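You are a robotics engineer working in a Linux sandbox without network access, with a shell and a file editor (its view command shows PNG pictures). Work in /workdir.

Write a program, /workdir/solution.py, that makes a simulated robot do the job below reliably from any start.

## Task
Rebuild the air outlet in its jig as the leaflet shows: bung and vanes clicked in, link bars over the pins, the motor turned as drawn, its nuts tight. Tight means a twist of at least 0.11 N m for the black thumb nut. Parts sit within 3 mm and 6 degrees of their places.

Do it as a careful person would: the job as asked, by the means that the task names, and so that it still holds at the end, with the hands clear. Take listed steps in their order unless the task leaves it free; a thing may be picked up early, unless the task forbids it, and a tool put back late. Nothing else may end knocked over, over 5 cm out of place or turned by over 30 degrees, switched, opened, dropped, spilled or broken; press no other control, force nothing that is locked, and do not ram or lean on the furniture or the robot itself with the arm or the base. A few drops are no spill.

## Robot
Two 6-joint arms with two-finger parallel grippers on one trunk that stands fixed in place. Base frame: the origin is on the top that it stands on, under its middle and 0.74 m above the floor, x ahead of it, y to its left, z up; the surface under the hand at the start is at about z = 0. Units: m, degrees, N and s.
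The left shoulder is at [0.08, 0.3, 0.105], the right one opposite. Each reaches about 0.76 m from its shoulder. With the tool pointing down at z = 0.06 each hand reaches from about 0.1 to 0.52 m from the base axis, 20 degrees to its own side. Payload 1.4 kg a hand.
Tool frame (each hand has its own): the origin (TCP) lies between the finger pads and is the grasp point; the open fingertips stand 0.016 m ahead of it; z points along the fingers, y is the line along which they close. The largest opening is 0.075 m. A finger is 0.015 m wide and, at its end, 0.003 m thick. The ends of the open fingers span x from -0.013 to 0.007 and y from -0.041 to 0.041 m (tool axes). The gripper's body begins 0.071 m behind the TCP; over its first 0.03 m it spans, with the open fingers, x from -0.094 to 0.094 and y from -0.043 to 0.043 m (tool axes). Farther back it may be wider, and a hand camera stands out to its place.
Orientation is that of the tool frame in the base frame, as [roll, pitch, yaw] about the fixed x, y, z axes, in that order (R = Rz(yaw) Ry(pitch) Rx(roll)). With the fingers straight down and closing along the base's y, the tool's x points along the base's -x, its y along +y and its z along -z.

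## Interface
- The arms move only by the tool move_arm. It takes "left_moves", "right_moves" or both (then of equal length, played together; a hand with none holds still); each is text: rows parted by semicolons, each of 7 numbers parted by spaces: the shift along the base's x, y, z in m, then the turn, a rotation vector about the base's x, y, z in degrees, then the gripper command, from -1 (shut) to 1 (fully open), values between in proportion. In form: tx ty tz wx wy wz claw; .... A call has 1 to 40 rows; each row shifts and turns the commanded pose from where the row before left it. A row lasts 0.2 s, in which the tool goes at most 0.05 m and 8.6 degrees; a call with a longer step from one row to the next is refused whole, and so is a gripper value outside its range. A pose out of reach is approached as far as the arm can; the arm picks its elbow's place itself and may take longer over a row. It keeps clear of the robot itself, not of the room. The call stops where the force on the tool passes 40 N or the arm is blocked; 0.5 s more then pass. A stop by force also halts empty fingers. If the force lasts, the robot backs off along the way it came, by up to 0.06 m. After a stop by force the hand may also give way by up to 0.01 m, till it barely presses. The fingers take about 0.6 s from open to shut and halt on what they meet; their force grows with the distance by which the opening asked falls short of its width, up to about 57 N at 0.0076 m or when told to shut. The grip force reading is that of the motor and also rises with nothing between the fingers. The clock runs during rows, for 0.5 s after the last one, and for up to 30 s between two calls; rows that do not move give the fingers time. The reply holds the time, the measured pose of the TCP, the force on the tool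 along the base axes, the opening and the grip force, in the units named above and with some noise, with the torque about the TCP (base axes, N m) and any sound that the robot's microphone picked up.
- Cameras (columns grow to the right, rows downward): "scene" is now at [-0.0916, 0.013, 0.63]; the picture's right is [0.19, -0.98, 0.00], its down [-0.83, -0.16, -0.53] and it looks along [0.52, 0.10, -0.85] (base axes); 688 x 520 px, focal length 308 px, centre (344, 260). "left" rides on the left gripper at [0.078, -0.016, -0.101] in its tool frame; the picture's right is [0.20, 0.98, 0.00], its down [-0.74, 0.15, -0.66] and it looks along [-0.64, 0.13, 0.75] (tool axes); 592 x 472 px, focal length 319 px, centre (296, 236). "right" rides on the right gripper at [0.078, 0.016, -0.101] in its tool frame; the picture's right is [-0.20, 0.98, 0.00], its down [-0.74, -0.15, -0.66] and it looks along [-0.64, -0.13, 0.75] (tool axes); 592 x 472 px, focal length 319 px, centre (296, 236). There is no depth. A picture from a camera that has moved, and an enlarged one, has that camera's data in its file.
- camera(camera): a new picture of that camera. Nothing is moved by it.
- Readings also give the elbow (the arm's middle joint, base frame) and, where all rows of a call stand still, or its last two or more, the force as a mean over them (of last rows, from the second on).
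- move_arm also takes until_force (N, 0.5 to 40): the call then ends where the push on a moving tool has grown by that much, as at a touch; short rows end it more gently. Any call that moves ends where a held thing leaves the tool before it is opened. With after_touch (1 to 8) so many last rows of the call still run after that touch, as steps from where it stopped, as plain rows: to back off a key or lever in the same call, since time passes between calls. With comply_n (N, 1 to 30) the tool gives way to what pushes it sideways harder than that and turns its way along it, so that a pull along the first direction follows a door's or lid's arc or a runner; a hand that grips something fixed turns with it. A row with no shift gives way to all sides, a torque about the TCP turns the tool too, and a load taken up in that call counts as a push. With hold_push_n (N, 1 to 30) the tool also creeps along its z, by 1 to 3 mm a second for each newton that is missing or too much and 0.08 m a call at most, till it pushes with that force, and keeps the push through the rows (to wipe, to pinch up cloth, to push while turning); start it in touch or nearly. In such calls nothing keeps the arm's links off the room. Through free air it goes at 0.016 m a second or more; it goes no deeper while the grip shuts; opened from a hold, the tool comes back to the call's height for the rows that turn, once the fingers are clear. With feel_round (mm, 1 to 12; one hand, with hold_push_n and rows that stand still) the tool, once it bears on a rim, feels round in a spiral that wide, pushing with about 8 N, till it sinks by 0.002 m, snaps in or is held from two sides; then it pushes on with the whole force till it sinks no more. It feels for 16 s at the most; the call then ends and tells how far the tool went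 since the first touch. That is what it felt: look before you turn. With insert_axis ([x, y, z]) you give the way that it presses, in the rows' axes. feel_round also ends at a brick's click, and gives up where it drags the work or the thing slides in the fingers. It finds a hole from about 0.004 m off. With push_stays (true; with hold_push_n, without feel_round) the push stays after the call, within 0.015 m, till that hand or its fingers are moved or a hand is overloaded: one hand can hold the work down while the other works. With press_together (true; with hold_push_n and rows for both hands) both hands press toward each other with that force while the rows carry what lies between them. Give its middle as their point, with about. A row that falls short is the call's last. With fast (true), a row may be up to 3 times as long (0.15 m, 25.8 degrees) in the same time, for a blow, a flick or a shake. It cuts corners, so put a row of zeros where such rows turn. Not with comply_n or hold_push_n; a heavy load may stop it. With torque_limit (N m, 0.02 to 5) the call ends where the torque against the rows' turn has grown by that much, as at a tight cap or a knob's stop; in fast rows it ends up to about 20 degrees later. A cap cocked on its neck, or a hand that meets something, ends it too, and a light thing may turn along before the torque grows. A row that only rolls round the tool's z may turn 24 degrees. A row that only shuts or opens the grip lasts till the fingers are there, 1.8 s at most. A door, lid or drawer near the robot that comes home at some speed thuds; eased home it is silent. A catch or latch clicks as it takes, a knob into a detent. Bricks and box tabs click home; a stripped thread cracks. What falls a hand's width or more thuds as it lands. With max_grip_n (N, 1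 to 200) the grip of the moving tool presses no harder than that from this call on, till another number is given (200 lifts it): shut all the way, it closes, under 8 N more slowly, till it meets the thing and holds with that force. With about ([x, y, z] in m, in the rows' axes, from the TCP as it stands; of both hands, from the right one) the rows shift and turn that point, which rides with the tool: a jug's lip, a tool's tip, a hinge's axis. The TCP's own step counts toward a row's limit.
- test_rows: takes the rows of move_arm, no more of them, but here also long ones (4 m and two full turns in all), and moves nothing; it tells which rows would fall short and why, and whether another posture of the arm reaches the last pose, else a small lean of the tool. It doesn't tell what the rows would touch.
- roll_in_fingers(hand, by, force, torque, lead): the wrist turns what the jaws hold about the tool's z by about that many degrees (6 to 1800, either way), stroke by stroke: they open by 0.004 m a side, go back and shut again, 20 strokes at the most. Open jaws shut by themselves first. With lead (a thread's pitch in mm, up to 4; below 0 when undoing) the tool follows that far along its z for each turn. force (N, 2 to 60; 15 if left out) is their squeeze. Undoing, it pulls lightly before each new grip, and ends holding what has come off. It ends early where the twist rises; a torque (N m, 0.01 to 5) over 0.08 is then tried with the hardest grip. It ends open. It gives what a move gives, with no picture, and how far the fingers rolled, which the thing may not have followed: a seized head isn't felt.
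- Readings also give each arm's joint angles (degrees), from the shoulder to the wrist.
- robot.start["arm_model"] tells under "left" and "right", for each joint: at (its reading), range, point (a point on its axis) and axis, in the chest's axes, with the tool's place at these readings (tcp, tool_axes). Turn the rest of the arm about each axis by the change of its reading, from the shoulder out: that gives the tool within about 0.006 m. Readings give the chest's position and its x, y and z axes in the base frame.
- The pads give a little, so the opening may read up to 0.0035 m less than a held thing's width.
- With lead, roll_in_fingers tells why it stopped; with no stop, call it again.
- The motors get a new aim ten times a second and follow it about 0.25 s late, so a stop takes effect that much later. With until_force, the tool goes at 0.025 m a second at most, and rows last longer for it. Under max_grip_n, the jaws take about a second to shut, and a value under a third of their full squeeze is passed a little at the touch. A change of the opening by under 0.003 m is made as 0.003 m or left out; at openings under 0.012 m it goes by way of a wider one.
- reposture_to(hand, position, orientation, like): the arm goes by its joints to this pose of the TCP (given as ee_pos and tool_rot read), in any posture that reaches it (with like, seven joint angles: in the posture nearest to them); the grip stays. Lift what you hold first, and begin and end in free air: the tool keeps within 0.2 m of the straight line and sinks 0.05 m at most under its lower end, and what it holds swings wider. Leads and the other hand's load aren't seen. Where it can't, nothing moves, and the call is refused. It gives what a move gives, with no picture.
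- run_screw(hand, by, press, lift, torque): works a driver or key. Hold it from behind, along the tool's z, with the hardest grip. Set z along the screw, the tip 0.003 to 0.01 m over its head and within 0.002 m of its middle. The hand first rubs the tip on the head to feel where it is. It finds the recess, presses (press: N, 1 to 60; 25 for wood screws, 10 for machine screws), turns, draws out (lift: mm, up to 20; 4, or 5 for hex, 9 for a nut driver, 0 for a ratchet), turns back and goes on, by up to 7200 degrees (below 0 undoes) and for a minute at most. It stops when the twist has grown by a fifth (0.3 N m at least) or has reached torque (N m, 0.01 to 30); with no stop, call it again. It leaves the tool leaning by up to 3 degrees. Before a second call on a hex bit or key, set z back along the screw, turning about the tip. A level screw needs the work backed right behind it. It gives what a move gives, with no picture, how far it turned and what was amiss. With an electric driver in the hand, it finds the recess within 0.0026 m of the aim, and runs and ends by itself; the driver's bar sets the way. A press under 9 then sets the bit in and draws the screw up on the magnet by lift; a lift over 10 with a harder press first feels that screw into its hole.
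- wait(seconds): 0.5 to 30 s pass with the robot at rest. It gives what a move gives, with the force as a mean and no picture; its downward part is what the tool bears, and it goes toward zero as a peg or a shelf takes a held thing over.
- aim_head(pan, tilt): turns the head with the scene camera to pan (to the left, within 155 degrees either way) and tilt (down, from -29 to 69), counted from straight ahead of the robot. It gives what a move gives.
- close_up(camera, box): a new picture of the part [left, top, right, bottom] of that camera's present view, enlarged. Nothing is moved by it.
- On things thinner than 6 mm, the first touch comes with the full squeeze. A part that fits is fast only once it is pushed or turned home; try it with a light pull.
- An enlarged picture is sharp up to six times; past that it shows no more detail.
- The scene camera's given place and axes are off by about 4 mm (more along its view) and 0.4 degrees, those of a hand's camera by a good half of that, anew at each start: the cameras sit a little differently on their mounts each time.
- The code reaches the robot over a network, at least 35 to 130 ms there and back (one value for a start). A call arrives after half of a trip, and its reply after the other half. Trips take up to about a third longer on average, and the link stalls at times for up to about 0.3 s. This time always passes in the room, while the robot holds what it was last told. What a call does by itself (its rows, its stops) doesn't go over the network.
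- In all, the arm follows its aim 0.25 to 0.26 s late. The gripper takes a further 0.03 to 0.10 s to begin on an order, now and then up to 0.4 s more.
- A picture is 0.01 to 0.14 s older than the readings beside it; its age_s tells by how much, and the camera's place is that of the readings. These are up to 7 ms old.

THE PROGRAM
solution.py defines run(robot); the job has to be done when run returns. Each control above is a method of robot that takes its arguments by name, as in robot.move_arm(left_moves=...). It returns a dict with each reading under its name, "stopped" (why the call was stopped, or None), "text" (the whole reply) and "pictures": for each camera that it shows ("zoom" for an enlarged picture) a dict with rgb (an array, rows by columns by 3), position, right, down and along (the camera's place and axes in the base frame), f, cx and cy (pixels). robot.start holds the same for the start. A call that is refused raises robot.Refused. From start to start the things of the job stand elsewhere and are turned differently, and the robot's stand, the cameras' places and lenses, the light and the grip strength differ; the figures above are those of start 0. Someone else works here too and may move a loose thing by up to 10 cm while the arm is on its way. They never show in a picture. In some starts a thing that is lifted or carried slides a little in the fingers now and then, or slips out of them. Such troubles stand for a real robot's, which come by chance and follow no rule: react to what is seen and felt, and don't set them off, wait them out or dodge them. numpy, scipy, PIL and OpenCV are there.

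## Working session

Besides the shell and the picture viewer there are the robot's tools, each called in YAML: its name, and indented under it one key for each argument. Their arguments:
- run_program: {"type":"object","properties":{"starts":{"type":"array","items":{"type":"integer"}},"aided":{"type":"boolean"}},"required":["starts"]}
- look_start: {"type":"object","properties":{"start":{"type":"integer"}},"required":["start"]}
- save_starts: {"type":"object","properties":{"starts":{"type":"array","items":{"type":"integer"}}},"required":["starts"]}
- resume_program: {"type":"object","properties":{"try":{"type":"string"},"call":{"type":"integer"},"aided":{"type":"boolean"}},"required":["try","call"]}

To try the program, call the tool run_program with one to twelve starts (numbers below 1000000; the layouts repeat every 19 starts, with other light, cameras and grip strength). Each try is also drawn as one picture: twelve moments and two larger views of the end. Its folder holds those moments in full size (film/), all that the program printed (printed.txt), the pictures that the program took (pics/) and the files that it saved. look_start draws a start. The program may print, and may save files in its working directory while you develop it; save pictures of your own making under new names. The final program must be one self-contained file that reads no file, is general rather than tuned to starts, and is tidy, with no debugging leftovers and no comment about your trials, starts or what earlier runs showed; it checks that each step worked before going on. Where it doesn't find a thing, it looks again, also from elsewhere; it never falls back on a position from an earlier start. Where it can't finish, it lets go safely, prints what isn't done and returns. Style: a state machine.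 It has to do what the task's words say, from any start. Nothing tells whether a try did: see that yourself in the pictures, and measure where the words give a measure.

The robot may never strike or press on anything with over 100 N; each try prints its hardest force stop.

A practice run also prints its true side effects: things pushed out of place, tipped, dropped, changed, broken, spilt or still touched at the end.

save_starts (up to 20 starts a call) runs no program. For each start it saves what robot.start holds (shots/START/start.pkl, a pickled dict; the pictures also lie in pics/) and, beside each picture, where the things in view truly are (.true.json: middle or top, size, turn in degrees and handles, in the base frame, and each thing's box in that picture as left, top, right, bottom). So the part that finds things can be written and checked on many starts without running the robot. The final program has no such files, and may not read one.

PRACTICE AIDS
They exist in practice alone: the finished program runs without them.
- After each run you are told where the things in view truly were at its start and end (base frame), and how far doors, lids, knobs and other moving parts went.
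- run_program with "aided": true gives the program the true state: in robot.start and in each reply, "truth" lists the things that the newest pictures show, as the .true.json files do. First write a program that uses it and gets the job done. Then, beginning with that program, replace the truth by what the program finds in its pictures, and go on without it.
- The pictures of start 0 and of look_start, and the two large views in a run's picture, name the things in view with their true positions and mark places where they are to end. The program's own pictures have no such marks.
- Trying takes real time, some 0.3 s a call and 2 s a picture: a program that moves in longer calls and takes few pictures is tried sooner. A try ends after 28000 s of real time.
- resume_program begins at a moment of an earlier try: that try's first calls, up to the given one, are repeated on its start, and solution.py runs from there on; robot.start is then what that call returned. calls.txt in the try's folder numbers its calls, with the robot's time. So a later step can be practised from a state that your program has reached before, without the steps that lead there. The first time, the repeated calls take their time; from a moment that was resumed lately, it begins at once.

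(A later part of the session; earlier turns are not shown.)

run_program:
  starts: [20,21,23,24,25,26,27,28,29,30,31,32]

```text
start 20: the program ran to its end; ended at 1782 s after 953 calls; force stops 0; side effects: w outlet was pushed out of place; picture: runs/023_start20/film.png
truly, at the start (base frame, m): link bar middle [0.233, 0.342, 0.021], turned -70.0 degrees; link bar middle [0.281, 0.359, 0.021], turned -70.0 degrees; swing motor middle [0.397, -0.396, 0.011], turned 163.0 degrees; air vane middle [0.394, 0.11, 0.042], turned -103.0 degrees; air vane middle [0.385, 0.071, 0.042], turned -103.0 degrees; air vane middle [0.376, 0.032, 0.042], turned -103.0 degrees; air vane middle [0.368, -0.007, 0.042], turned -103.0 degrees; air vane middle [0.4, -0.19, 0.042], turned -73.0 degrees; air vane middle [0.412, -0.228, 0.042], turned -73.0 degrees; air vane middle [0.424, -0.266, 0.042], turned -73.0 degrees; air vane middle [0.436, -0.304, 0.042], turned -73.0 degrees; black thumb nut middle [0.38, -0.542, 0.009], turned -173.0 degrees; black thumb nut middle [0.53, -0.315, 0.009], turned -64.0 degrees; drain bung middle [0.201, -0.367, 0.013], turned 72.0 degrees; motor board middle [0.293, -0.42, 0.01], turned -90.0 degrees; link board middle [0.257, 0.35, 0.009], turned -70.0 degrees
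truly, at the end (base frame, m): link bar middle [0.209, -0.02, 0.074], turned -40.0 degrees; link bar middle [0.081, 0.088, 0.067], turned -40.0 degrees; swing motor middle [0.294, -0.112, 0.034], turned -40.0 degrees; air vane middle [0.025, 0.107, 0.043], turned -40.0 degrees; air vane middle [0.054, 0.083, 0.044], turned -40.0 degrees; air vane middle [0.083, 0.058, 0.046], turned -40.0 degrees; air vane middle [0.112, 0.034, 0.047], turned -40.0 degrees; air vane middle [0.153, -0.001, 0.05], turned -40.0 degrees; air vane middle [0.183, -0.025, 0.051], turned -40.0 degrees; air vane middle [0.212, -0.05, 0.053], turned -40.0 degrees; air vane middle [0.241, -0.074, 0.054], turned -40.0 degrees; black thumb nut middle [0.273, -0.131, 0.046], turned -10.0 degrees; black thumb nut middle [0.308, -0.089, 0.048], turned -58.0 degrees; drain bung middle [-0.008, 0.125, 0.021], turned -66.0 degrees; link board middle [0.257, 0.35, 0.009], turned -70.0 degrees; motor board middle [0.293, -0.42, 0.01], turned -90.0 degrees
drain bung, pick: the fingers shut to 19.9 mm
nut 1: it is not where it was
nut 2, wind: the nut is not seen on its stud
nut 2, check: it does not sit in its place
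nut 2, reach_nut: the nut is not seen on its stud
nut 2, check: it does not sit in its place
nut 2, wind: the nut is not seen on its stud
nut 2, wind: the nut is not seen on its stud
nut 2, check: it does not sit in its place
nut 2, insert: stopped in row 14 (right hand): the arm was blocked (hand on something outside); the commanded pose is now the measured one
SKIPPED nut 2
The outlet is rebuilt.
calls 953 real 2078

start 21: the program ran to its end; ended at 1493 s after 793 calls; force stops 0; side effects: none; picture: runs/023_start21/film.png
truly, at the start (base frame, m): link bar middle [0.279, 0.398, 0.021], turned -56.0 degrees; link bar middle [0.321, 0.426, 0.021], turned -56.0 degrees; swing motor middle [0.16, -0.157, 0.011], turned -91.0 degrees; air vane middle [0.418, 0.224, 0.042], turned -80.0 degrees; air vane middle [0.425, 0.185, 0.042], turned -80.0 degrees; air vane middle [0.432, 0.146, 0.042], turned -80.0 degrees; air vane middle [0.44, 0.106, 0.042], turned -80.0 degrees; air vane middle [0.419, -0.053, 0.042], turned -89.0 degrees; air vane middle [0.42, -0.093, 0.042], turned -89.0 degrees; air vane middle [0.421, -0.133, 0.042], turned -89.0 degrees; air vane middle [0.421, -0.173, 0.042], turned -89.0 degrees; black thumb nut middle [0.521, -0.294, 0.009], turned -72.0 degrees; black thumb nut middle [0.396, -0.255, 0.009], turned 112.0 degrees; vane board middle [0.433, 0.166, 0.01], turned -80.0 degrees; link board middle [0.3, 0.412, 0.009], turned -56.0 degrees; motor board middle [0.254, -0.32, 0.01], turned -79.0 degrees
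truly, at the end (base frame, m): link bar middle [0.36, 0.148, 0.072], turned -95.0 degrees; link bar middle [0.345, -0.018, 0.076], turned 85.0 degrees; swing motor middle [0.32, -0.14, 0.033], turned -96.0 degrees; air vane middle [0.346, 0.206, 0.048], turned -95.0 degrees; air vane middle [0.343, 0.169, 0.049], turned -95.0 degrees; air vane middle [0.339, 0.131, 0.05], turned -96.0 degrees; air vane middle [0.336, 0.093, 0.05], turned -95.0 degrees; air vane middle [0.331, 0.039, 0.052], turned -95.0 degrees; air vane middle [0.327, 0.001, 0.052], turned -95.0 degrees; air vane middle [0.324, -0.037, 0.053], turned -95.0 degrees; air vane middle [0.32, -0.074, 0.054], turned -95.0 degrees; black thumb nut middle [0.213, -0.107, 0.009], turned 132.0 degrees; black thumb nut middle [0.346, -0.138, 0.048], turned -143.0 degrees; drain bung middle [0.343, 0.244, 0.026], turned 15.0 degrees; motor board middle [0.254, -0.32, 0.01], turned -79.0 degrees; link board middle [0.3, 0.412, 0.009], turned -56.0 degrees
vane 1, press: it stands 10 mm over its seat
vane 5, press: it stands 10 mm over its seat
link bar 1: it is not where it was
motor: it is not where it was
nut 1, wind: the nut is not seen on its stud
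nut 1, wind: the nut is not seen on its stud
nut 1, check: it does not sit in its place
nut 1: it is not where it was
nut 1, insert: the frame is not seen
nut 1, insert: the frame is not seen
nut 1, insert: the frame is not seen
nut 1, insert: the frame is not seen
nut 1, insert: the frame is not seen
SKIPPED nut 1
nut 2, insert: the frame is not seen
nut 2, insert: the frame is not seen
nut 2, insert: the frame is not seen
nut 2, insert: the frame is not seen
nut 2, insert: the frame is not seen
nut 2, insert: the frame is not seen
nut 2, insert: the frame is not seen
nut 2, insert: the frame is not seen
SKIPPED nut 2
The outlet is rebuilt.
calls 793 real 1686

start 23: the program ran to its end; ended at 1568 s after 717 calls; force stops 0; side effects: none; picture: runs/023_start23/film.png
truly, at the start (base frame, m): link bar middle [0.224, 0.211, 0.021], turned -122.0 degrees; link bar middle [0.267, 0.185, 0.021], turned -122.0 degrees; air vane middle [0.43, 0.088, 0.042], turned -87.0 degrees; air vane middle [0.432, 0.048, 0.042], turned -87.0 degrees; air vane middle [0.434, 0.008, 0.042], turned -87.0 degrees; air vane middle [0.436, -0.032, 0.042], turned -87.0 degrees; air vane middle [0.424, -0.238, 0.042], turned -97.0 degrees; air vane middle [0.419, -0.277, 0.042], turned -97.0 degrees; air vane middle [0.415, -0.317, 0.042], turned -97.0 degrees; air vane middle [0.41, -0.357, 0.042], turned -97.0 degrees; black thumb nut middle [0.085, -0.586, 0.009], turned 59.0 degrees; vane board middle [0.421, -0.298, 0.01], turned -97.0 degrees; outlet frame middle [0.318, -0.195, 0.022], turned -90.0 degrees; link board middle [0.245, 0.198, 0.009], turned -122.0 degrees; vane board middle [0.437, 0.028, 0.01], turned -87.0 degrees; leaflet middle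 [0.605, -0.078, 0.133], turned -85.0 degrees
truly, at the end (base frame, m): link bar middle [0.336, -0.088, 0.065], turned 90.0 degrees; link bar middle [0.335, -0.256, 0.065], turned -90.0 degrees; swing motor middle [0.317, -0.376, 0.021], turned -90.0 degrees; air vane middle [0.314, -0.03, 0.044], turned -90.0 degrees; air vane middle [0.314, -0.068, 0.044], turned -90.0 degrees; air vane middle [0.314, -0.106, 0.044], turned -90.0 degrees; air vane middle [0.314, -0.144, 0.044], turned -90.0 degrees; air vane middle [0.314, -0.198, 0.044], turned -90.0 degrees; air vane middle [0.314, -0.236, 0.044], turned -90.0 degrees; air vane middle [0.314, -0.274, 0.044], turned -90.0 degrees; air vane middle [0.314, -0.312, 0.044], turned -90.0 degrees; black thumb nut middle [0.345, -0.373, 0.034], turned 7.0 degrees; black thumb nut middle [0.291, -0.373, 0.034], turned 180.0 degrees; drain bung middle [0.306, 0.008, 0.024], turned -7.0 degrees; outlet frame middle [0.318, -0.195, 0.022], turned -90.0 degrees; link board middle [0.245, 0.198, 0.009], turned -122.0 degrees
vane 5, press: it stands 10 mm over its seat
link bar 1, press: it stands 13 mm over its seat
nut 1: it is not where it was
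The outlet is rebuilt.
calls 717 real 1781

start 24: the program ran to its end; ended at 1489 s after 866 calls; force stops 0; side effects: none; picture: runs/023_start24/film.png
truly, at the start (base frame, m): link bar middle [0.306, 0.484, 0.021], turned -71.0 degrees; link bar middle [0.353, 0.5, 0.021], turned -71.0 degrees; swing motor middle [0.456, -0.262, 0.011], turned 32.0 degrees; air vane middle [0.384, 0.352, 0.042], turned -72.0 degrees; air vane middle [0.396, 0.314, 0.042], turned -72.0 degrees; air vane middle [0.408, 0.275, 0.042], turned -72.0 degrees; air vane middle [0.42, 0.237, 0.042], turned -72.0 degrees; air vane middle [0.391, 0.043, 0.042], turned -83.0 degrees; air vane middle [0.396, 0.004, 0.042], turned -83.0 degrees; air vane middle [0.402, -0.036, 0.042], turned -83.0 degrees; air vane middle [0.407, -0.076, 0.042], turned -83.0 degrees; black thumb nut middle [0.157, 0.035, 0.009], turned -89.0 degrees; black thumb nut middle [0.095, -0.018, 0.009], turned -157.0 degrees; drain bung middle [0.463, -0.134, 0.013], turned 147.0 degrees; vane board middle [0.406, 0.296, 0.01], turned -72.0 degrees; motor board middle [0.293, -0.27, 0.01], turned -90.0 degrees
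truly, at the end (base frame, m): link bar middle [0.286, 0.044, 0.065], turned 90.0 degrees; link bar middle [0.286, 0.213, 0.065], turned 90.0 degrees; swing motor middle [0.268, -0.077, 0.021], turned -90.0 degrees; air vane middle [0.264, 0.27, 0.044], turned -90.0 degrees; air vane middle [0.264, 0.232, 0.044], turned -90.0 degrees; air vane middle [0.264, 0.194, 0.044], turned -90.0 degrees; air vane middle [0.264, 0.156, 0.044], turned -90.0 degrees; air vane middle [0.264, 0.102, 0.044], turned -90.0 degrees; air vane middle [0.264, 0.064, 0.044], turned -90.0 degrees; air vane middle [0.264, 0.026, 0.044], turned -90.0 degrees; air vane middle [0.264, -0.012, 0.044], turned -90.0 degrees; black thumb nut middle [0.295, -0.073, 0.034], turned 147.0 degrees; black thumb nut middle [0.241, -0.073, 0.038], turned -57.0 degrees; drain bung middle [0.256, 0.308, 0.024], turned -99.0 degrees; motor board middle [0.293, -0.27, 0.01], turned -90.0 degrees; vane board middle [0.407, 0.295, 0.01], turned -72.0 degrees
nut 2, wind: the fingers shut to 0.0 mm
nut 2, wind: the fingers shut to 0.0 mm
nut 2, wind: the fingers shut to 0.0 mm
nut 2, wind: the fingers shut to 0.0 mm
nut 2, wind: the fingers shut to 0.0 mm
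nut 2, wind: the fingers shut to 0.0 mm
nut 2, wind: the fingers shut to 0.0 mm
nut 2, wind: the fingers shut to 0.0 mm
SKIPPED nut 2
The outlet is rebuilt.
calls 866 real 1728

start 25: the program ran to its end; ended at 1360 s after 680 calls; force stops 0; side effects: none; picture: runs/023_start25/film.png
truly, at the start (base frame, m): link bar middle [0.323, 0.397, 0.021], turned -79.0 degrees; link bar middle [0.372, 0.406, 0.021], turned -79.0 degrees; swing motor middle [0.152, -0.381, 0.011], turned 113.0 degrees; air vane middle [0.42, 0.205, 0.042], turned -83.0 degrees; air vane middle [0.425, 0.165, 0.042], turned -83.0 degrees; air vane middle [0.43, 0.126, 0.042], turned -83.0 degrees; air vane middle [0.435, 0.086, 0.042], turned -83.0 degrees; air vane middle [0.447, -0.122, 0.042], turned -88.0 degrees; air vane middle [0.448, -0.162, 0.042], turned -88.0 degrees; air vane middle [0.449, -0.202, 0.042], turned -88.0 degrees; air vane middle [0.45, -0.242, 0.042], turned -88.0 degrees; black thumb nut middle [0.291, -0.435, 0.017], turned -101.0 degrees; black thumb nut middle [0.531, -0.398, 0.009], turned -64.0 degrees; drain bung middle [0.18, -0.197, 0.013], turned -155.0 degrees; motor board middle [0.343, -0.37, 0.01], turned -90.0 degrees; link board middle [0.347, 0.401, 0.009], turned -79.0 degrees
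truly, at the end (base frame, m): link bar middle [0.336, 0.113, 0.065], turned 90.0 degrees; link bar middle [0.337, -0.054, 0.065], turned -90.0 degrees; swing motor middle [0.317, -0.176, 0.021], turned -92.0 degrees; air vane middle [0.314, 0.17, 0.044], turned -90.0 degrees; air vane middle [0.314, 0.132, 0.044], turned -90.0 degrees; air vane middle [0.314, 0.094, 0.044], turned -90.0 degrees; air vane middle [0.314, 0.056, 0.044], turned -90.0 degrees; air vane middle [0.314, 0.002, 0.044], turned -90.0 degrees; air vane middle [0.314, -0.036, 0.044], turned -90.0 degrees; air vane middle [0.314, -0.074, 0.044], turned -90.0 degrees; air vane middle [0.314, -0.112, 0.044], turned -90.0 degrees; black thumb nut middle [0.291, -0.173, 0.034], turned 126.0 degrees; black thumb nut middle [0.345, -0.173, 0.034], turned -141.0 degrees; drain bung middle [0.306, 0.208, 0.024], turned -75.0 degrees; link board middle [0.347, 0.401, 0.009], turned -79.0 degrees; motor board middle [0.343, -0.37, 0.01], turned -90.0 degrees
link bar 1: it is not where it was
The outlet is rebuilt.
calls 680 real 1592

start 26: the program ran to its end; ended at 2369 s after 1147 calls; force stops 0; side effects: w outlet nut0 is still touched; picture: runs/023_start26/film.png
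truly, at the start (base frame, m): link bar middle [0.299, 0.346, 0.021], turned -93.0 degrees; link bar middle [0.349, 0.344, 0.021], turned -93.0 degrees; swing motor middle [0.129, -0.45, 0.011], turned -1.0 degrees; air vane middle [0.412, 0.22, 0.042], turned -79.0 degrees; air vane middle [0.419, 0.181, 0.042], turned -79.0 degrees; air vane middle [0.426, 0.141, 0.042], turned -79.0 degrees; air vane middle [0.434, 0.102, 0.042], turned -79.0 degrees; air vane middle [0.479, -0.035, 0.042], turned -105.0 degrees; air vane middle [0.469, -0.074, 0.042], turned -105.0 degrees; air vane middle [0.458, -0.112, 0.042], turned -105.0 degrees; air vane middle [0.448, -0.151, 0.042], turned -105.0 degrees; black thumb nut middle [0.469, -0.29, 0.009], turned -141.0 degrees; black thumb nut middle [0.267, -0.265, 0.009], turned -39.0 degrees; drain bung middle [0.505, -0.243, 0.013], turned -88.0 degrees; link board middle [0.324, 0.345, 0.009], turned -93.0 degrees; motor board middle [0.343, -0.37, 0.01], turned -90.0 degrees
truly, at the end (base frame, m): link bar middle [0.337, 0.114, 0.065], turned 90.0 degrees; link bar middle [0.337, -0.054, 0.065], turned 90.0 degrees; swing motor middle [0.319, -0.176, 0.021], turned -90.0 degrees; air vane middle [0.314, 0.17, 0.044], turned -90.0 degrees; air vane middle [0.314, 0.132, 0.044], turned -90.0 degrees; air vane middle [0.314, 0.094, 0.044], turned -90.0 degrees; air vane middle [0.314, 0.056, 0.044], turned -90.0 degrees; air vane middle [0.314, 0.002, 0.044], turned -90.0 degrees; air vane middle [0.314, -0.036, 0.044], turned -90.0 degrees; air vane middle [0.314, -0.074, 0.044], turned -90.0 degrees; air vane middle [0.314, -0.112, 0.044], turned -90.0 degrees; black thumb nut middle [0.291, -0.173, 0.036],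 turned 164.0 degrees; black thumb nut middle [0.345, -0.173, 0.034], turned -135.0 degrees; drain bung middle [0.306, 0.208, 0.024], turned 147.0 degrees; outlet frame middle [0.318, 0.005, 0.022], turned -90.0 degrees; vane board middle [0.468, -0.094, 0.01], turned -106.0 degrees
vane 7, press: it stands 9 mm over its seat
motor, press: it stands 11 mm over its seat
motor, press: it stands 5 mm over its seat
motor, insert: stopped in row 5 (right hand): the held thing left the tool; the commanded pose is now the measured one
motor, find: it is not found
motor, find: it is not found
motor, find: it is not found
motor, find: it is not found
motor, find: it is not found
SKIPPED motor
nut 2: it is not where it was
CUT OFF in nut 2
calls 1147 real 2707

start 27: the program ran to its end; ended at 1676 s after 862 calls; force stops 0; side effects: none; picture: runs/023_start27/film.png
truly, at the start (base frame, m): link bar middle [0.23, 0.424, 0.021], turned -111.0 degrees; link bar middle [0.277, 0.406, 0.021], turned -111.0 degrees; swing motor middle [0.183, -0.276, 0.011], turned -40.0 degrees; air vane middle [0.484, 0.26, 0.042], turned -85.0 degrees; air vane middle [0.488, 0.22, 0.042], turned -85.0 degrees; air vane middle [0.491, 0.181, 0.042], turned -85.0 degrees; air vane middle [0.495, 0.141, 0.042], turned -85.0 degrees; air vane middle [0.44, -0.034, 0.042], turned -65.0 degrees; air vane middle [0.456, -0.071, 0.042], turned -65.0 degrees; air vane middle [0.473, -0.107, 0.042], turned -65.0 degrees; air vane middle [0.49, -0.143, 0.042], turned -65.0 degrees; black thumb nut middle [0.466, -0.294, 0.009], turned -172.0 degrees; drain bung middle [0.416, -0.217, 0.013], turned -50.0 degrees; motor board middle [0.343, -0.37, 0.01], turned -90.0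 degrees; vane board middle [0.493, 0.201, 0.01], turned -85.0 degrees; link board middle [0.254, 0.415, 0.009], turned -111.0 degrees
truly, at the end (base frame, m): link bar middle [0.335, 0.112, 0.065], turned 90.0 degrees; link bar middle [0.335, -0.056, 0.065], turned 90.0 degrees; swing motor middle [0.317, -0.177, 0.021], turned -90.0 degrees; air vane middle [0.314, 0.17, 0.044], turned -90.0 degrees; air vane middle [0.314, 0.132, 0.044], turned -90.0 degrees; air vane middle [0.314, 0.094, 0.044], turned -90.0 degrees; air vane middle [0.314, 0.056, 0.044], turned -90.0 degrees; air vane middle [0.314, 0.002, 0.044], turned -90.0 degrees; air vane middle [0.314, -0.036, 0.044], turned -90.0 degrees; air vane middle [0.314, -0.074, 0.044], turned -90.0 degrees; air vane middle [0.314, -0.112, 0.044], turned -90.0 degrees; black thumb nut middle [0.345, -0.173, 0.034], turned -124.0 degrees; black thumb nut middle [0.291, -0.173, 0.034], turned 96.0 degrees; drain bung middle [0.306, 0.208, 0.024], turned 16.0 degrees; motor board middle [0.343, -0.37, 0.01], turned -90.0 degrees; link board middle [0.254, 0.415, 0.009], turned -111.0 degrees
vane 6, press: it stands 9 mm over its seat
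link bar 1: it is not where it was
The outlet is rebuilt.
calls 862 real 1966

start 28: the program ran to its end; ended at 1363 s after 687 calls; force stops 1, the hardest at 40 N; side effects: none; picture: runs/023_start28/film.png
truly, at the start (base frame, m): link bar middle [0.342, 0.396, 0.021], turned -79.0 degrees; link bar middle [0.392, 0.406, 0.021], turned -79.0 degrees; swing motor middle [0.59, -0.401, 0.011], turned 32.0 degrees; air vane middle [0.43, 0.206, 0.042], turned -78.0 degrees; air vane middle [0.438, 0.167, 0.042], turned -78.0 degrees; air vane middle [0.446, 0.128, 0.042], turned -78.0 degrees; air vane middle [0.454, 0.089, 0.042], turned -78.0 degrees; air vane middle [0.412, -0.045, 0.042], turned -76.0 degrees; air vane middle [0.422, -0.083, 0.042], turned -76.0 degrees; air vane middle [0.432, -0.122, 0.042], turned -76.0 degrees; air vane middle [0.442, -0.161, 0.042], turned -76.0 degrees; black thumb nut middle [0.468, -0.276, 0.009], turned 58.0 degrees; black thumb nut middle [0.249, -0.31, 0.009], turned -93.0 degrees; drain bung middle [0.58, -0.258, 0.013], turned 73.0 degrees; motor board middle [0.343, -0.37, 0.01], turned -90.0 degrees; link board middle [0.367, 0.401, 0.009], turned -79.0 degrees
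truly, at the end (base frame, m): link bar middle [0.337, -0.054, 0.065], turned 90.0 degrees; link bar middle [0.336, 0.114, 0.065], turned -90.0 degrees; air vane middle [0.314, 0.17, 0.044], turned -90.0 degrees; air vane middle [0.314, 0.132, 0.044], turned -90.0 degrees; air vane middle [0.314, 0.094, 0.044], turned -90.0 degrees; air vane middle [0.314, 0.056, 0.044], turned -90.0 degrees; air vane middle [0.314, 0.002, 0.044], turned -90.0 degrees; air vane middle [0.314, -0.036, 0.044], turned -91.0 degrees; air vane middle [0.314, -0.074, 0.044], turned -90.0 degrees; air vane middle [0.314, -0.112, 0.044], turned -90.0 degrees; black thumb nut middle [0.147, -0.042, 0.009], turned 150.0 degrees; drain bung middle [0.306, 0.208, 0.024], turned 141.0 degrees; motor board middle [0.343, -0.37, 0.01], turned -90.0 degrees; link board middle [0.367, 0.401, 0.009], turned -79.0 degrees; vane board middle [0.447, 0.148, 0.01], turned -79.0 degrees; vane board middle [0.432, -0.103, 0.01], turned -75.0 degrees
drain bung: it is not where it was
vane 5, press: it stands 10 mm over its seat
link bar 1: it is not where it was
link bar 1: it is not where it was
solution.py:2298: RuntimeWarning: invalid value encountered in arccos
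  m=s.move; L('  move',m.arm.side,'final' if m.final else 'relay','cost %.1f'%m.cost,'to',m.put[:3,3]*1000,'lean %.0f>%.0f'%tuple(np.arccos(-(T@m.grasp.pose)[2,2])/DEG for T in (s.step.thing.pose,m.put)))
nut 2, pick: the hand does not get round it
nut 2, pick: the hand does not get round it
nut 2, pick: the hand does not get round it
nut 2, pick: the hand does not get round it
nut 2, pick: the hand does not get round it
nut 2, pick: the hand does not get round it
nut 2, pick: the hand does not get round it
nut 2, pick: stopped in row 3 (right hand): the force on the tool passed its limit at 40 N (the readings are from after the stop); the commanded pose is now the measured one
SKIPPED nut 2
The outlet is rebuilt.
calls 687 real 1407

start 29: the program ran to its end; ended at 840 s after 458 calls; force stops 0; side effects: none; picture: runs/023_start29/film.png
truly, at the start (base frame, m): link bar middle [0.187, 0.46, 0.021], turned -118.0 degrees; link bar middle [0.231, 0.437, 0.021], turned -118.0 degrees; swing motor middle [0.166, -0.253, 0.011], turned 0.0 degrees; air vane middle [0.424, 0.373, 0.042], turned -87.0 degrees; air vane middle [0.426, 0.333, 0.042], turned -87.0 degrees; air vane middle [0.428, 0.293, 0.042], turned -87.0 degrees; air vane middle [0.431, 0.253, 0.042], turned -87.0 degrees; air vane middle [0.454, 0.018, 0.042], turned -83.0 degrees; air vane middle [0.459, -0.022, 0.042], turned -83.0 degrees; air vane middle [0.463, -0.062, 0.042], turned -83.0 degrees; air vane middle [0.468, -0.101, 0.042], turned -83.0 degrees; black thumb nut middle [0.451, -0.284, 0.017], turned 102.0 degrees; black thumb nut middle [0.551, -0.093, 0.009], turned -78.0 degrees; drain bung middle [0.216, -0.36, 0.013], turned 107.0 degrees; motor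 board middle [0.396, -0.285, 0.01], turned -86.0 degrees; vane board middle [0.431, 0.313, 0.01], turned -87.0 degrees
truly, at the end (base frame, m): link bar middle [0.337, 0.213, 0.065], turned 90.0 degrees; swing motor middle [0.318, -0.077, 0.021], turned -90.0 degrees; air vane middle [0.314, 0.27, 0.044], turned -90.0 degrees; air vane middle [0.314, 0.232, 0.044], turned -90.0 degrees; air vane middle [0.314, 0.194, 0.044], turned -90.0 degrees; air vane middle [0.314, 0.156, 0.044], turned -90.0 degrees; air vane middle [0.314, 0.102, 0.044], turned -90.0 degrees; air vane middle [0.314, 0.064, 0.044], turned -90.0 degrees; air vane middle [0.314, 0.026, 0.044], turned -90.0 degrees; black thumb nut middle [0.451, -0.284, 0.017], turned 102.0 degrees; black thumb nut middle [0.079, -0.133, 0.009], turned -62.0 degrees; drain bung middle [0.306, 0.308, 0.024], turned -53.0 degrees; vane board middle [0.434, 0.313, 0.01], turned -87.0 degrees; link board middle [0.209, 0.448, 0.009], turned -118.0 degrees; outlet frame middle [0.318, 0.105, 0.022], turned -90.0 degrees; leaflet middle [0.657, 0.164, 0.133], turned -95.0 degrees
vane 4, press: it stands 8 mm over its seat
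vane 5, press: it stands 10 mm over its seat
nut 1: it is not where it was
nut 1, pick: the hand does not get round it
nut 1, recover: the right arm does not reach there
nut 1, recover: the right arm does not reach there
nut 1, recover: the right arm does not reach there
nut 1, recover: the right arm does not reach there
nut 1, recover: the right arm does not reach there
nut 1, recover: the right arm does not reach there
nut 1, recover: the right arm does not reach there
SKIPPED nut 1
nut 2, pick: the right arm does not reach there
nut 2, recover: the right arm does not reach there
nut 2, recover: the right arm does not reach there
nut 2, recover: the right arm does not reach there
nut 2, recover: the right arm does not reach there
nut 2, recover: the right arm does not reach there
nut 2, recover: the right arm does not reach there
nut 2, recover: the right arm does not reach there
SKIPPED nut 2
the right arm is not parked: the right arm finds no clear way
The outlet is rebuilt.
calls 458 real 916

start 30: the program ran to its end; ended at 1683 s after 820 calls; force stops 0; side effects: none; picture: runs/023_start30/film.png
truly, at the start (base frame, m): link bar middle [0.234, 0.343, 0.021], turned -74.0 degrees; link bar middle [0.282, 0.357, 0.021], turned -74.0 degrees; swing motor middle [0.307, -0.333, 0.016], turned -39.0 degrees; air vane middle [0.372, 0.1, 0.042], turned -83.0 degrees; air vane middle [0.376, 0.061, 0.042], turned -83.0 degrees; air vane middle [0.381, 0.021, 0.042], turned -83.0 degrees; air vane middle [0.385, -0.019, 0.042], turned -83.0 degrees; air vane middle [0.397, -0.204, 0.042], turned -84.0 degrees; air vane middle [0.401, -0.244, 0.042], turned -84.0 degrees; air vane middle [0.405, -0.284, 0.042], turned -84.0 degrees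; air vane middle [0.409, -0.323, 0.042], turned -84.0 degrees; black thumb nut middle [0.091, -0.428, 0.009], turned -4.0 degrees; black thumb nut middle [0.425, -0.549, 0.009], turned -36.0 degrees; drain bung middle [0.404, -0.462, 0.013], turned -21.0 degrees; vane board middle [0.407, -0.263, 0.01], turned -84.0 degrees; link board middle [0.258, 0.35, 0.009], turned -74.0 degrees
truly, at the end (base frame, m): link bar middle [0.286, -0.105, 0.065], turned -90.0 degrees; link bar middle [0.298, 0.058, 0.028], turned 90.0 degrees; swing motor middle [0.268, -0.226, 0.021], turned -90.0 degrees; air vane middle [0.264, 0.12, 0.044], turned -90.0 degrees; air vane middle [0.264, 0.082, 0.044], turned -90.0 degrees; air vane middle [0.264, 0.044, 0.044], turned -90.0 degrees; air vane middle [0.264, 0.006, 0.044], turned -90.0 degrees; air vane middle [0.264, -0.048, 0.044], turned -90.0 degrees; air vane middle [0.264, -0.086, 0.044], turned -90.0 degrees; air vane middle [0.264, -0.124, 0.044], turned -90.0 degrees; air vane middle [0.264, -0.162, 0.044], turned -90.0 degrees; black thumb nut middle [0.091, -0.428, 0.009], turned -4.0 degrees; black thumb nut middle [0.425, -0.549, 0.009], turned -36.0 degrees; drain bung middle [0.256, 0.158, 0.024], turned 65.0 degrees; link board middle [0.258, 0.35, 0.009], turned -74.0 degrees; vane board middle [0.382, 0.041, 0.01], turned -83.0 degrees
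link bar 1: it is not where it was
link bar 1, pick: the hand does not get round it
link bar 1: it is not where it was
link bar 1, find: it is not found
link bar 1, find: it is not found
link bar 1, find: it is not found
link bar 1, find: it is not found
link bar 1, find: it is not found
link bar 1, find: it is not found
SKIPPED link bar 1
motor, press: it stands 5 mm over its seat
nut 1, pick: the hand does not get round it
nut 1, pick: the hand does not get round it
nut 1, pick: the hand does not get round it
nut 1, pick: the hand does not get round it
nut 1, pick: the hand does not get round it
nut 1, pick: the hand does not get round it
nut 1, pick: the hand does not get round it
nut 1, pick: the hand does not get round it
SKIPPED nut 1
nut 2: it is not where it was
nut 2, find: the right arm finds no clear way
nut 2, find: the right arm finds no clear way
nut 2, find: the right arm finds no clear way
nut 2, recover: the right arm does not reach there
nut 2, recover: the right arm does not reach there
nut 2, recover: the right arm does not reach there
nut 2, recover: the right arm does not reach there
nut 2, recover: the right arm does not reach there
SKIPPED nut 2
the right arm is not parked: the right arm finds no clear way
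the left arm is not parked: the right arm finds no clear way
the right arm is not parked: the right arm finds no clear way
The outlet is rebuilt.
calls 820 real 1575

start 31: the program ran to its end; ended at 1424 s after 676 calls; force stops 0; side effects: none; picture: runs/023_start31/film.png
truly, at the start (base frame, m): link bar middle [0.425, 0.285, 0.021], turned -92.0 degrees; link bar middle [0.475, 0.283, 0.021], turned -92.0 degrees; air vane middle [0.439, 0.122, 0.042], turned -85.0 degrees; air vane middle [0.443, 0.082, 0.042], turned -85.0 degrees; air vane middle [0.446, 0.042, 0.042], turned -85.0 degrees; air vane middle [0.45, 0.002, 0.042], turned -85.0 degrees; air vane middle [0.408, -0.183, 0.042], turned -79.0 degrees; air vane middle [0.416, -0.223, 0.042], turned -79.0 degrees; air vane middle [0.424, -0.262, 0.042], turned -79.0 degrees; air vane middle [0.431, -0.301, 0.042], turned -79.0 degrees; black thumb nut middle [0.204, -0.027, 0.009], turned 156.0 degrees; black thumb nut middle [0.52, -0.494, 0.009], turned 166.0 degrees; drain bung middle [0.106, -0.171, 0.013], turned 163.0 degrees; link board middle [0.45, 0.284, 0.009], turned -92.0 degrees; vane board middle [0.424, -0.242, 0.01], turned -79.0 degrees; motor board middle [0.343, -0.47, 0.01], turned -90.0 degrees
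truly, at the end (base frame, m): link bar middle [0.425, 0.285, 0.021], turned -92.0 degrees; link bar middle [0.475, 0.283, 0.021], turned -92.0 degrees; swing motor middle [0.318, -0.276, 0.021], turned -90.0 degrees; air vane middle [0.314, 0.07, 0.044], turned -90.0 degrees; air vane middle [0.314, 0.032, 0.044], turned -90.0 degrees; air vane middle [0.314, -0.006, 0.044], turned -90.0 degrees; air vane middle [0.314, -0.044, 0.044], turned -90.0 degrees; air vane middle [0.314, -0.098, 0.044], turned -90.0 degrees; air vane middle [0.314, -0.136, 0.044], turned -90.0 degrees; air vane middle [0.314, -0.174, 0.044], turned -90.0 degrees; air vane middle [0.314, -0.212, 0.044], turned -90.0 degrees; black thumb nut middle [0.345, -0.273, 0.034], turned -130.0 degrees; black thumb nut middle [0.291, -0.273, 0.034], turned 177.0 degrees; vane board middle [0.424, -0.241, 0.01], turned -79.0 degrees; link board middle [0.45, 0.284, 0.009], turned -92.0 degrees; motor board middle [0.343, -0.47, 0.01], turned -90.0 degrees
vane 4, press: it stands 9 mm over its seat
vane 6, press: it stands 9 mm over its seat
link bar 1, plan: no hand can bring it to its place
link bar 1, plan: no hand can bring it to its place
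link bar 1, plan: no hand can bring it to its place
link bar 1, recover: the left arm does not reach there
link bar 1, recover: the left arm does not reach there
link bar 1, recover: the left arm does not reach there
link bar 1, recover: the left arm does not reach there
link bar 1, recover: the left arm does not reach there
SKIPPED link bar 1
link bar 2, plan: no hand can bring it to its place
link bar 2, plan: no hand can bring it to its place
link bar 2, recover: the left arm does not reach there
link bar 2, recover: the left arm does not reach there
link bar 2, recover: the left arm does not reach there
link bar 2, recover: the left arm does not reach there
link bar 2, recover: the left arm does not reach there
link bar 2, recover: the left arm does not reach there
SKIPPED link bar 2
The outlet is rebuilt.
calls 676 real 1504

start 32: the program ran to its end; ended at 1083 s after 544 calls; force stops 0; side effects: none; picture: runs/023_start32/film.png
truly, at the start (base frame, m): link bar middle [0.297, 0.283, 0.021], turned -91.0 degrees; link bar middle [0.347, 0.281, 0.021], turned -91.0 degrees; swing motor middle [0.558, -0.482, 0.011], turned 140.0 degrees; air vane middle [0.458, 0.184, 0.042], turned -100.0 degrees; air vane middle [0.451, 0.145, 0.042], turned -100.0 degrees; air vane middle [0.444, 0.105, 0.042], turned -100.0 degrees; air vane middle [0.437, 0.066, 0.042], turned -100.0 degrees; air vane middle [0.432, -0.135, 0.042], turned -75.0 degrees; air vane middle [0.443, -0.173, 0.042], turned -75.0 degrees; air vane middle [0.453, -0.212, 0.042], turned -75.0 degrees; air vane middle [0.464, -0.25, 0.042], turned -75.0 degrees; black thumb nut middle [0.237, -0.366, 0.009], turned -115.0 degrees; link board middle [0.322, 0.282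, 0.009], turned -91.0 degrees; vane board middle [0.452, -0.191, 0.01], turned -75.0 degrees; vane board middle [0.451, 0.124, 0.01], turned -100.0 degrees; motor board middle [0.343, -0.47, 0.01], turned -90.0 degrees
truly, at the end (base frame, m): link bar middle [0.337, 0.014, 0.065], turned 90.0 degrees; link bar middle [0.335, -0.156, 0.065], turned 90.0 degrees; swing motor middle [0.318, -0.276, 0.021], turned -91.0 degrees; air vane middle [0.314, 0.07, 0.044], turned -90.0 degrees; air vane middle [0.314, 0.032, 0.044], turned -90.0 degrees; air vane middle [0.314, -0.006, 0.044], turned -90.0 degrees; air vane middle [0.314, -0.044, 0.044], turned -90.0 degrees; air vane middle [0.314, -0.098, 0.044], turned -90.0 degrees; air vane middle [0.314, -0.136, 0.044], turned -90.0 degrees; air vane middle [0.314, -0.174, 0.044], turned -90.0 degrees; air vane middle [0.314, -0.212, 0.044], turned -90.0 degrees; black thumb nut middle [0.291, -0.273, 0.034], turned 174.0 degrees; black thumb nut middle [0.164, -0.081, 0.009], turned -59.0 degrees; drain bung middle [0.306, 0.108, 0.024], turned -16.0 degrees; link board middle [0.322, 0.282, 0.009], turned -91.0 degrees; vane board middle [0.453, -0.192, 0.01], turned -74.0 degrees
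motor, pick: the hand does not get round it
nut 1, pick: stopped in row 6 (right hand): the arm was blocked; the commanded pose is now the measured one
nut 1, recover: stopped in row 7 (right hand): the arm was blocked; the commanded pose is now the measured one
nut 1, recover: stopped in row 7 (right hand): the arm was blocked; the commanded pose is now the measured one
nut 1, recover: stopped in row 7 (right hand): the arm was blocked; the commanded pose is now the measured one
nut 1, recover: stopped in row 7 (right hand): the arm was blocked; the commanded pose is now the measured one
nut 1, recover: the right arm does not reach there
nut 1, recover: the right arm does not reach there
nut 1, recover: the right arm does not reach there
SKIPPED nut 1
nut 2, pick: stopped in row 7 (right hand): the arm was blocked; the commanded pose is now the measured one
nut 2, press: it stands 9 mm over its seat
The outlet is rebuilt.
calls 544 real 1213
```

```bash
cd /workdir; awk '/nut 1 reach_nut/{f=1} f' runs/023_start21/log.txt | grep -v "frame True 0.[89]\|frame True 1" | head -48 | cut -c1-170
```

```text
 494 nut 1 reach_nut t880 real958 right F[-0.7  0.2 -1.1] gap 36.4
 498    fit nut OK sup 0.65 n89 col 0.57 sh 0.98 at [ 352.5 -124.6   36.8] yaw 0 up 1.00 moved [-1.   0.6  2.1 -0.1  0.2  0. ] n145
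 499       steer [-0.   1.3  2. ] F[0.6 1.4 1.8] gap 32.3
 499 nut 1 wind t896 real968 right F[0.6 1.4 1.8] gap 32.3
 501       swing 90>-90 at -88 M [ 3. -5.  5.] off [-0.8  1.5  3.2] F[2.1 1.4 5.2] gap 16.7
 503       swing -90>90 at 90 M [-7.  7. -2.] off [-0.3 -0.5 -4.9] F[3.5 2.2 0.4] gap 32.6
 504    frame True 0.69 n87 tcp moved [ 0.  -0.  -1.3] [-0.1  0.1  0.1] n146
 504    fit nut OK sup 0.65 n82 col 0.62 sh 0.98 at [ 353.5 -124.7   37. ] yaw 0 up 1.00 moved [-0.   0.6  0.7  0.1  0.4  0. ] n147
 504 nut 1 wind t912 real988 right F[3.5 2.2 0.4] gap 32.6
 506       swing 90>-90 at -88 M [17. -5.  7.] off [-0.3  1.8 -5.4] F[ 2.5  0.4 -2.3] gap 16.7
 508       swing -90>90 at 90 M [-7.  2. -5.] off [ 0.4  0.2 -0.5] F[4.1 2.8 0.4] gap 32.0
 509    frame True 0.69 n103 tcp moved [0.  2.9 1. ] [ 0.5 -0.2  0. ] n148
 509    fit nut NO sup 0.40 n56 col 0.63 sh 1.00 at [ 354.7 -123.9   45.2] yaw 0 up 1.00 moved [ 1.4  1.3  8.6  0.  -0.6 -0. ] n149
 509   SETBACK Setback('the nut is not seen on its stud')
 509 nut 1 recover t932 real1012 right F[4.1 2.8 0.4] gap 32.0
 510       steer [2.3 1.3 0.8] F[ 0.1  0.6 -1.7] gap 32.0
 510 nut 1 choose t934 real1013 right F[ 0.1  0.6 -1.7] gap 32.0
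 510 nut 1 plan t934 real1013 right F[ 0.1  0.6 -1.7] gap 32.0
 510 nut 1 check t934 real1013 right F[ 0.1  0.6 -1.7] gap 32.0
 511    frame False 0.00 n60 tcp moved [0. 0. 0.] [0. 0. 0.] n150
 511    fit nut OK sup 0.89 n113 col 0.59 sh 0.95 at [ 352.  -120.5   35.7] yaw 0 up 1.00 moved [-1.3  4.4 -0.8 -1.9 -0.9 -0.2] n151
 512    fit nut OK sup 0.95 n51 col 0.58 sh 0.86 at [ 352.5 -122.5   32.8] yaw 0 up 1.00 moved [ 0.5 -1.9 -3.   0.2 -0.2 -0.1] n153
 512 nut 1 reach_nut t934 real1016 right F[ 0.1  0.6 -1.7] gap 32.0
 515    fit nut OK sup 0.69 n90 col 0.60 sh 0.98 at [ 353.4 -125.    36.3] yaw 0 up 1.00 moved [-0.   0.2  3.5 -0.2 -0.1  0. ] n154
 516       steer [ 0.5 -0.7  2.4] F[ 0.5 -0.4  2.2] gap 32.0
 516 nut 1 wind t940 real1020 right F[ 0.5 -0.4  2.2] gap 32.0
 518       swing 90>-90 at -89 M [  8. -14.   7.] off [-0.7  1.7  2.6] F[2.3 1.6 0.6] gap 16.7
 520       swing -90>90 at 90 M [-6.  7. -5.] off [ 1.3  0.4 -0.5] F[3.1 2.1 0.4] gap 32.6
 521    fit nut OK sup 0.65 n82 col 0.64 sh 0.98 at [ 353.1 -124.6   36.4] yaw 0 up 1.00 moved [-0.1  0.3  0.6 -1.3 -1.4  0. ] n156
 521 nut 1 wind t956 real1037 right F[3.1 2.1 0.4] gap 32.6
 523       swing 90>-90 at -89 M [13. -5.  7.] off [-0.3  1.6 -0.7] F[ 2.8  1.2 -2.1] gap 16.7
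 525       swing -90>90 at 90 M [-6.  4. -3.] off [ 0.7 -0.6  1.4] F[3.5 1.4 0.8] gap 31.6
 526    frame True 0.76 n87 tcp moved [-0.7 -0.3 -1.2] [-0.1  0.2 -0. ] n157
 526    fit nut OK sup 0.68 n89 col 0.59 sh 0.98 at [ 353.5 -124.6   36.1] yaw 0 up 1.00 moved [ 0.   0.5  0.1 -0.2 -0.   0. ] n158
 526 nut 1 wind t975 real1060 right F[3.5 1.4 0.8] gap 31.6
 528       swing 90>-90 at -88 M [11. -2.  7.] off [-0.9  1.6  1.3] F[2.4 1.2 0.1] gap 16.7
 530       swing -90>90 at 90 M [-8.  3. -3.] off [-0.8  0.4 -0.6] F[2.5 2.6 0.2] gap 31.6
 531    fit nut OK sup 0.66 n85 col 0.59 sh 0.98 at [ 353.5 -124.7   35.8] yaw 0 up 1.00 moved [ 0.   0.4  0.2 -0.1  0.1  0. ] n160
 531 nut 1 wind t992 real1079 right F[2.5 2.6 0.2] gap 31.6
 533       swing 90>-90 at -88 M [ 12. -12.   4.] off [-0.1  1.3 -0.6] F[ 2.4  1.1 -1.1] gap 16.7
 535       swing -90>90 at 90 M [-1. -2. -4.] off [ 1.7 -0.1  0.6] F[3.7 2.3 0.8] gap 32.6
 536    fit nut OK sup 0.68 n87 col 0.63 sh 0.98 at [ 353.5 -125.3   36.1] yaw 0 up 1.00 moved [ 0.  -0.2  0.9 -0.2 -0.  -0. ] n162
 536 nut 1 wind t1010 real1102 right F[3.7 2.3 0.8] gap 32.6
 538    !! None stopped in row 4 (right hand): the torque grew by the amount asked; the commanded pose is now the measured one
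 538       swing 90>-90 at 82 M [  6. -20.  -7.] off [ 1.4 -0.7  0.6] F[0.4 2.8 3.1] gap 16.7
 540       swing 82>90 at 92 M [-9.  7. -5.] off [-1.3 -2.6 -1.9] F[ 3.3  2.4 -0.1] gap 31.6
 541    frame True 0.72 n86 tcp moved [-0.2 -0.3 -0.1] [-0.1  0.   0. ] n163
 541    fit nut OK sup 0.61 n83 col 0.64 sh 0.98 at [ 353.5 -125.2   36.1] yaw 0 up 1.00 moved [ 0.  -0.1  0.4 -0.4  0.1 -0. ] n164
```

```bash
cd /workdir; awk '/nut 1 reach_nut/{f=1} f' runs/023_start25/log.txt | grep "swing\|fit nut\|!!\|tighten" | head -62 | sed -E 's/moved.*//; s/sh [0-9.]+ //; s/ +/ /g' | cut -c1-130
```

```text
 461 fit nut OK sup 0.82 n92 col 0.56 at [ 344.9 -171.9 36. ] yaw -0 up 1.00 
 464 swing 90>-90 at -89 M [-2. 0. 9.] off [0.4 0.4 1.9] F[3. 1.2 0.1] gap 16.7
 466 swing -90>90 at 90 M [-9. 4. -4.] off [ 1.4 -0.7 3.3] F[4.2 2.3 1.2] gap 31.9
 467 fit nut OK sup 0.75 n87 col 0.57 at [ 345. -171.6 36. ] yaw -0 up 1.00 
 469 swing 90>-90 at -88 M [-3. 6. 5.] off [-0.3 0.6 3.2] F[4.4 1. 1.4] gap 16.7
 471 swing -90>90 at 90 M [-4. 7. -5.] off [-0.4 0.2 0.6] F[3. 1.7 0.6] gap 31.7
 472 fit nut OK sup 0.80 n90 col 0.59 at [ 345. -171.5 35.7] yaw -0 up 1.00 
 474 swing 90>-90 at -89 M [ 14. -18. 5.] off [0.8 0. 0.1] F[2.5 0.9 0.2] gap 16.6
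 476 swing -90>90 at 90 M [-1. 6. -2.] off [ 1.2 -0.4 -0. ] F[ 4.3 0.9 -0.5] gap 31.7
 477 fit nut OK sup 0.75 n88 col 0.60 at [ 345. -171.5 35.4] yaw -0 up 1.00 
 479 swing 90>-90 at -88 M [13. -7. 7.] off [ 0.3 0.6 -0.9] F[ 3.8 -0.1 0.3] gap 16.6
 481 swing -90>90 at 90 M [-2. 4. -6.] off [-0.7 -1.2 -0.1] F[3.6 2.1 0. ] gap 32.6
 482 fit nut OK sup 0.85 n97 col 0.60 at [ 345.1 -171.4 34.7] yaw -0 up 1.00 
 484 swing 90>-90 at -88 M [7. 7. 4.] off [-0.1 0.2 0.9] F[3.8 0.7 0.5] gap 16.6
 486 swing -90>90 at 90 M [-4. 4. -2.] off [ 0.8 -0.1 -0.7] F[3.2 2. 0. ] gap 32.6
 487 fit nut OK sup 0.71 n88 col 0.59 at [ 345.1 -171.8 35.2] yaw -0 up 1.00 
 489 swing 90>-90 at -88 M [16. 4. 6.] off [ 0. -0.2 -1.2] F[ 3. 0.8 -1. ] gap 16.6
 491 swing -90>90 at 90 M [-2. 7. -3.] off [ 2. -1.6 0.8] F[ 3.9 1.9 -0.1] gap 32.6
 492 fit nut OK sup 0.69 n88 col 0.60 at [ 344.8 -172.3 35.1] yaw -0 up 1.00 
 494 swing 90>-90 at -89 M [14. -4. 7.] off [-0.5 1.2 0.7] F[2. 1.1 1.2] gap 16.7
 496 swing -90>90 at 90 M [-1. 5. -6.] off [-0.2 -0.2 0.4] F[3.5 1.6 0.7] gap 31.7
 497 fit nut OK sup 0.76 n90 col 0.61 at [ 345. -171.5 33.9] yaw -0 up 1.00 
 499 swing 90>-90 at -88 M [ 5. -18. 5.] off [ 0.5 -0.3 1.1] F[ 2.1 1.2 -0.1] gap 16.6
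 501 swing -90>90 at 90 M [-1. 9. -5.] off [ 0.2 -1.4 0.6] F[3.8 1.6 0.7] gap 32.6
 502 fit nut OK sup 0.66 n81 col 0.60 at [ 345.1 -172.4 34.5] yaw -0 up 1.00 
 504 swing 90>-90 at -88 M [20. -6. 10.] off [-0.5 0.2 -0.3] F[ 3.1 1.1 -0.1] gap 16.6
 506 swing -90>90 at 90 M [-1. 10. -7.] off [0.7 0.2 0.7] F[4. 2.5 1.3] gap 31.7
 507 fit nut OK sup 0.73 n74 col 0.61 at [ 344.9 -171.5 33.2] yaw -0 up 1.00 
 509 swing 90>-90 at -88 M [14. -2. 3.] off [-0.6 -0.6 1.7] F[2.5 0.1 1.5] gap 16.6
 511 swing -90>90 at 90 M [-2. 8. -6.] off [-0.5 0.3 1.9] F[3.5 1.3 0.4] gap 31.5
 512 fit nut OK sup 0.70 n85 col 0.59 at [ 345.1 -172.5 34. ] yaw -0 up 1.00 
 514 !! None stopped in row 5 (right hand): the torque grew by the amount asked; the commanded pose is now the measured one
 514 swing 90>-90 at 76 M [ -2. -30. -7.] off [-0.4 1.3 0.1] F[1.1 2.2 3.2] gap 16.6
 516 swing 78>90 at 93 M [-2. 1. -5.] off [-1.1 -1.9 -2.6] F[3.2 1.7 0.5] gap 31.7
 517 fit nut OK sup 0.70 n88 col 0.61 at [ 345.1 -172.5 33.8] yaw -0 up 1.00 
 517 nut 1 tighten t990 real1152 right F[3.2 1.7 0.5] gap 31.7
 519 swing 90>84 at 85 M [ 13. -18. 5.] off [-2.1 -1.7 -3.3] F[-2.9 -1.8 -0.8] gap 16.7
 520 swing 84>78 at 78 M [ -4. -26. 8.] off [-2. -1. -3.2] F[-2.9 -2.7 0. ] gap 16.7
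 521 swing 78>72 at 73 M [-13. -20. 8.] off [-2. -0.6 -3.3] F[-4.3 -3.9 0.2] gap 16.7
 522 swing 72>66 at 66 M [ 19. -30. 6.] off [-2.4 -0. -3.2] F[-4.9 -3.1 -0.1] gap 16.7
 523 swing 66>60 at 60 M [ -2. -17. 6.] off [-1.3 0.4 -3.2] F[-3.9 -3.2 0. ] gap 16.7
 524 swing 60>54 at 55 M [-3. -3. 7.] off [-2.5 0.1 -1.6] F[-2.7 -2.9 -1. ] gap 16.7
 525 swing 54>48 at 49 M [-5. 2. 6.] off [-2.6 0.1 -3. ] F[-1.7 -3.5 0.7] gap 16.7
 526 swing 48>42 at 42 M [ 8. -1. 9.] off [-2.5 0.3 -3. ] F[-3.2 -3.5 -0.3] gap 16.7
 527 swing 42>36 at 36 M [-8. -2. 10.] off [-2.5 0.2 -2.7] F[-4.3 -2.9 -0.6] gap 16.7
 528 swing 36>30 at 31 M [12. -6. 7.] off [-2.5 0.3 -3. ] F[-2.8 -2.3 1.2] gap 16.7
 529 swing 30>24 at 25 M [-13. -5. 7.] off [-2.8 0.6 -2. ] F[-3.3 -2.8 -1.1] gap 16.7
 530 swing 24>18 at 18 M [13. -6. 4.] off [-2.6 0.4 -3. ] F[-3.9 -2.7 0.7] gap 16.7
 531 swing 18>12 at 13 M [-14. 3. 5.] off [-1.1 1.1 -1.8] F[-2.7 -2.6 -3.5] gap 16.7
 532 swing 12>6 at 7 M [-11. -2. 9.] off [-1.4 0.9 -1.4] F[-1.8 -1.4 -2. ] gap 16.7
 533 swing 6>0 at 1 M [-11. 3. 6.] off [-1.4 0.8 -1.4] F[-1.2 -1.4 -1.9] gap 16.7
 536 swing 0>90 at 90 M [-1. 7. -7.] off [1.7 0.8 2.1] F[3.5 1.1 0.8] gap 31.9
 537 fit nut OK sup 0.66 n83 col 0.59 at [ 344.8 -171.9 33.2] yaw -0 up 1.00 
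 539 swing 90>-90 at -88 M [17. -9. 6.] off [-0.5 1.2 3. ] F[2.5 1.6 1.3] gap 16.9
 541 swing -90>90 at 90 M [ 0. 8. -6.] off [-0.4 0.5 0.3] F[2.1 0.7 0. ] gap 31.9
 542 fit nut OK sup 0.65 n61 col 0.61 at [ 344.9 -171.6 32.7] yaw -0 up 1.00 
 544 !! None stopped in row 4 (right hand): the torque grew by the amount asked; the commanded pose is now the measured one
 544 swing 90>-90 at 79 M [ 8. -28. -6.] off [-0.6 1.7 0.6] F[0.4 2. 3.4] gap 16.9
 546 swing 81>90 at 93 M [-6. 7. -7.] off [-0.4 -1.3 -2. ] F[3.4 1.1 0.5] gap 31.9
 547 fit nut OK sup 0.65 n70 col 0.61 at [ 345.2 -172.5 33.3] yaw -0 up 1.00 
 547 nut 1 tighten t1039 real1221 right F[3.4 1.1 0.5] gap 31.9
 549 swing 90>84 at 84 M [ 11. -28. 8.] off [-1.4 -1.9 -3.8] F[-3. -3.7 0.2] gap 16.6
```

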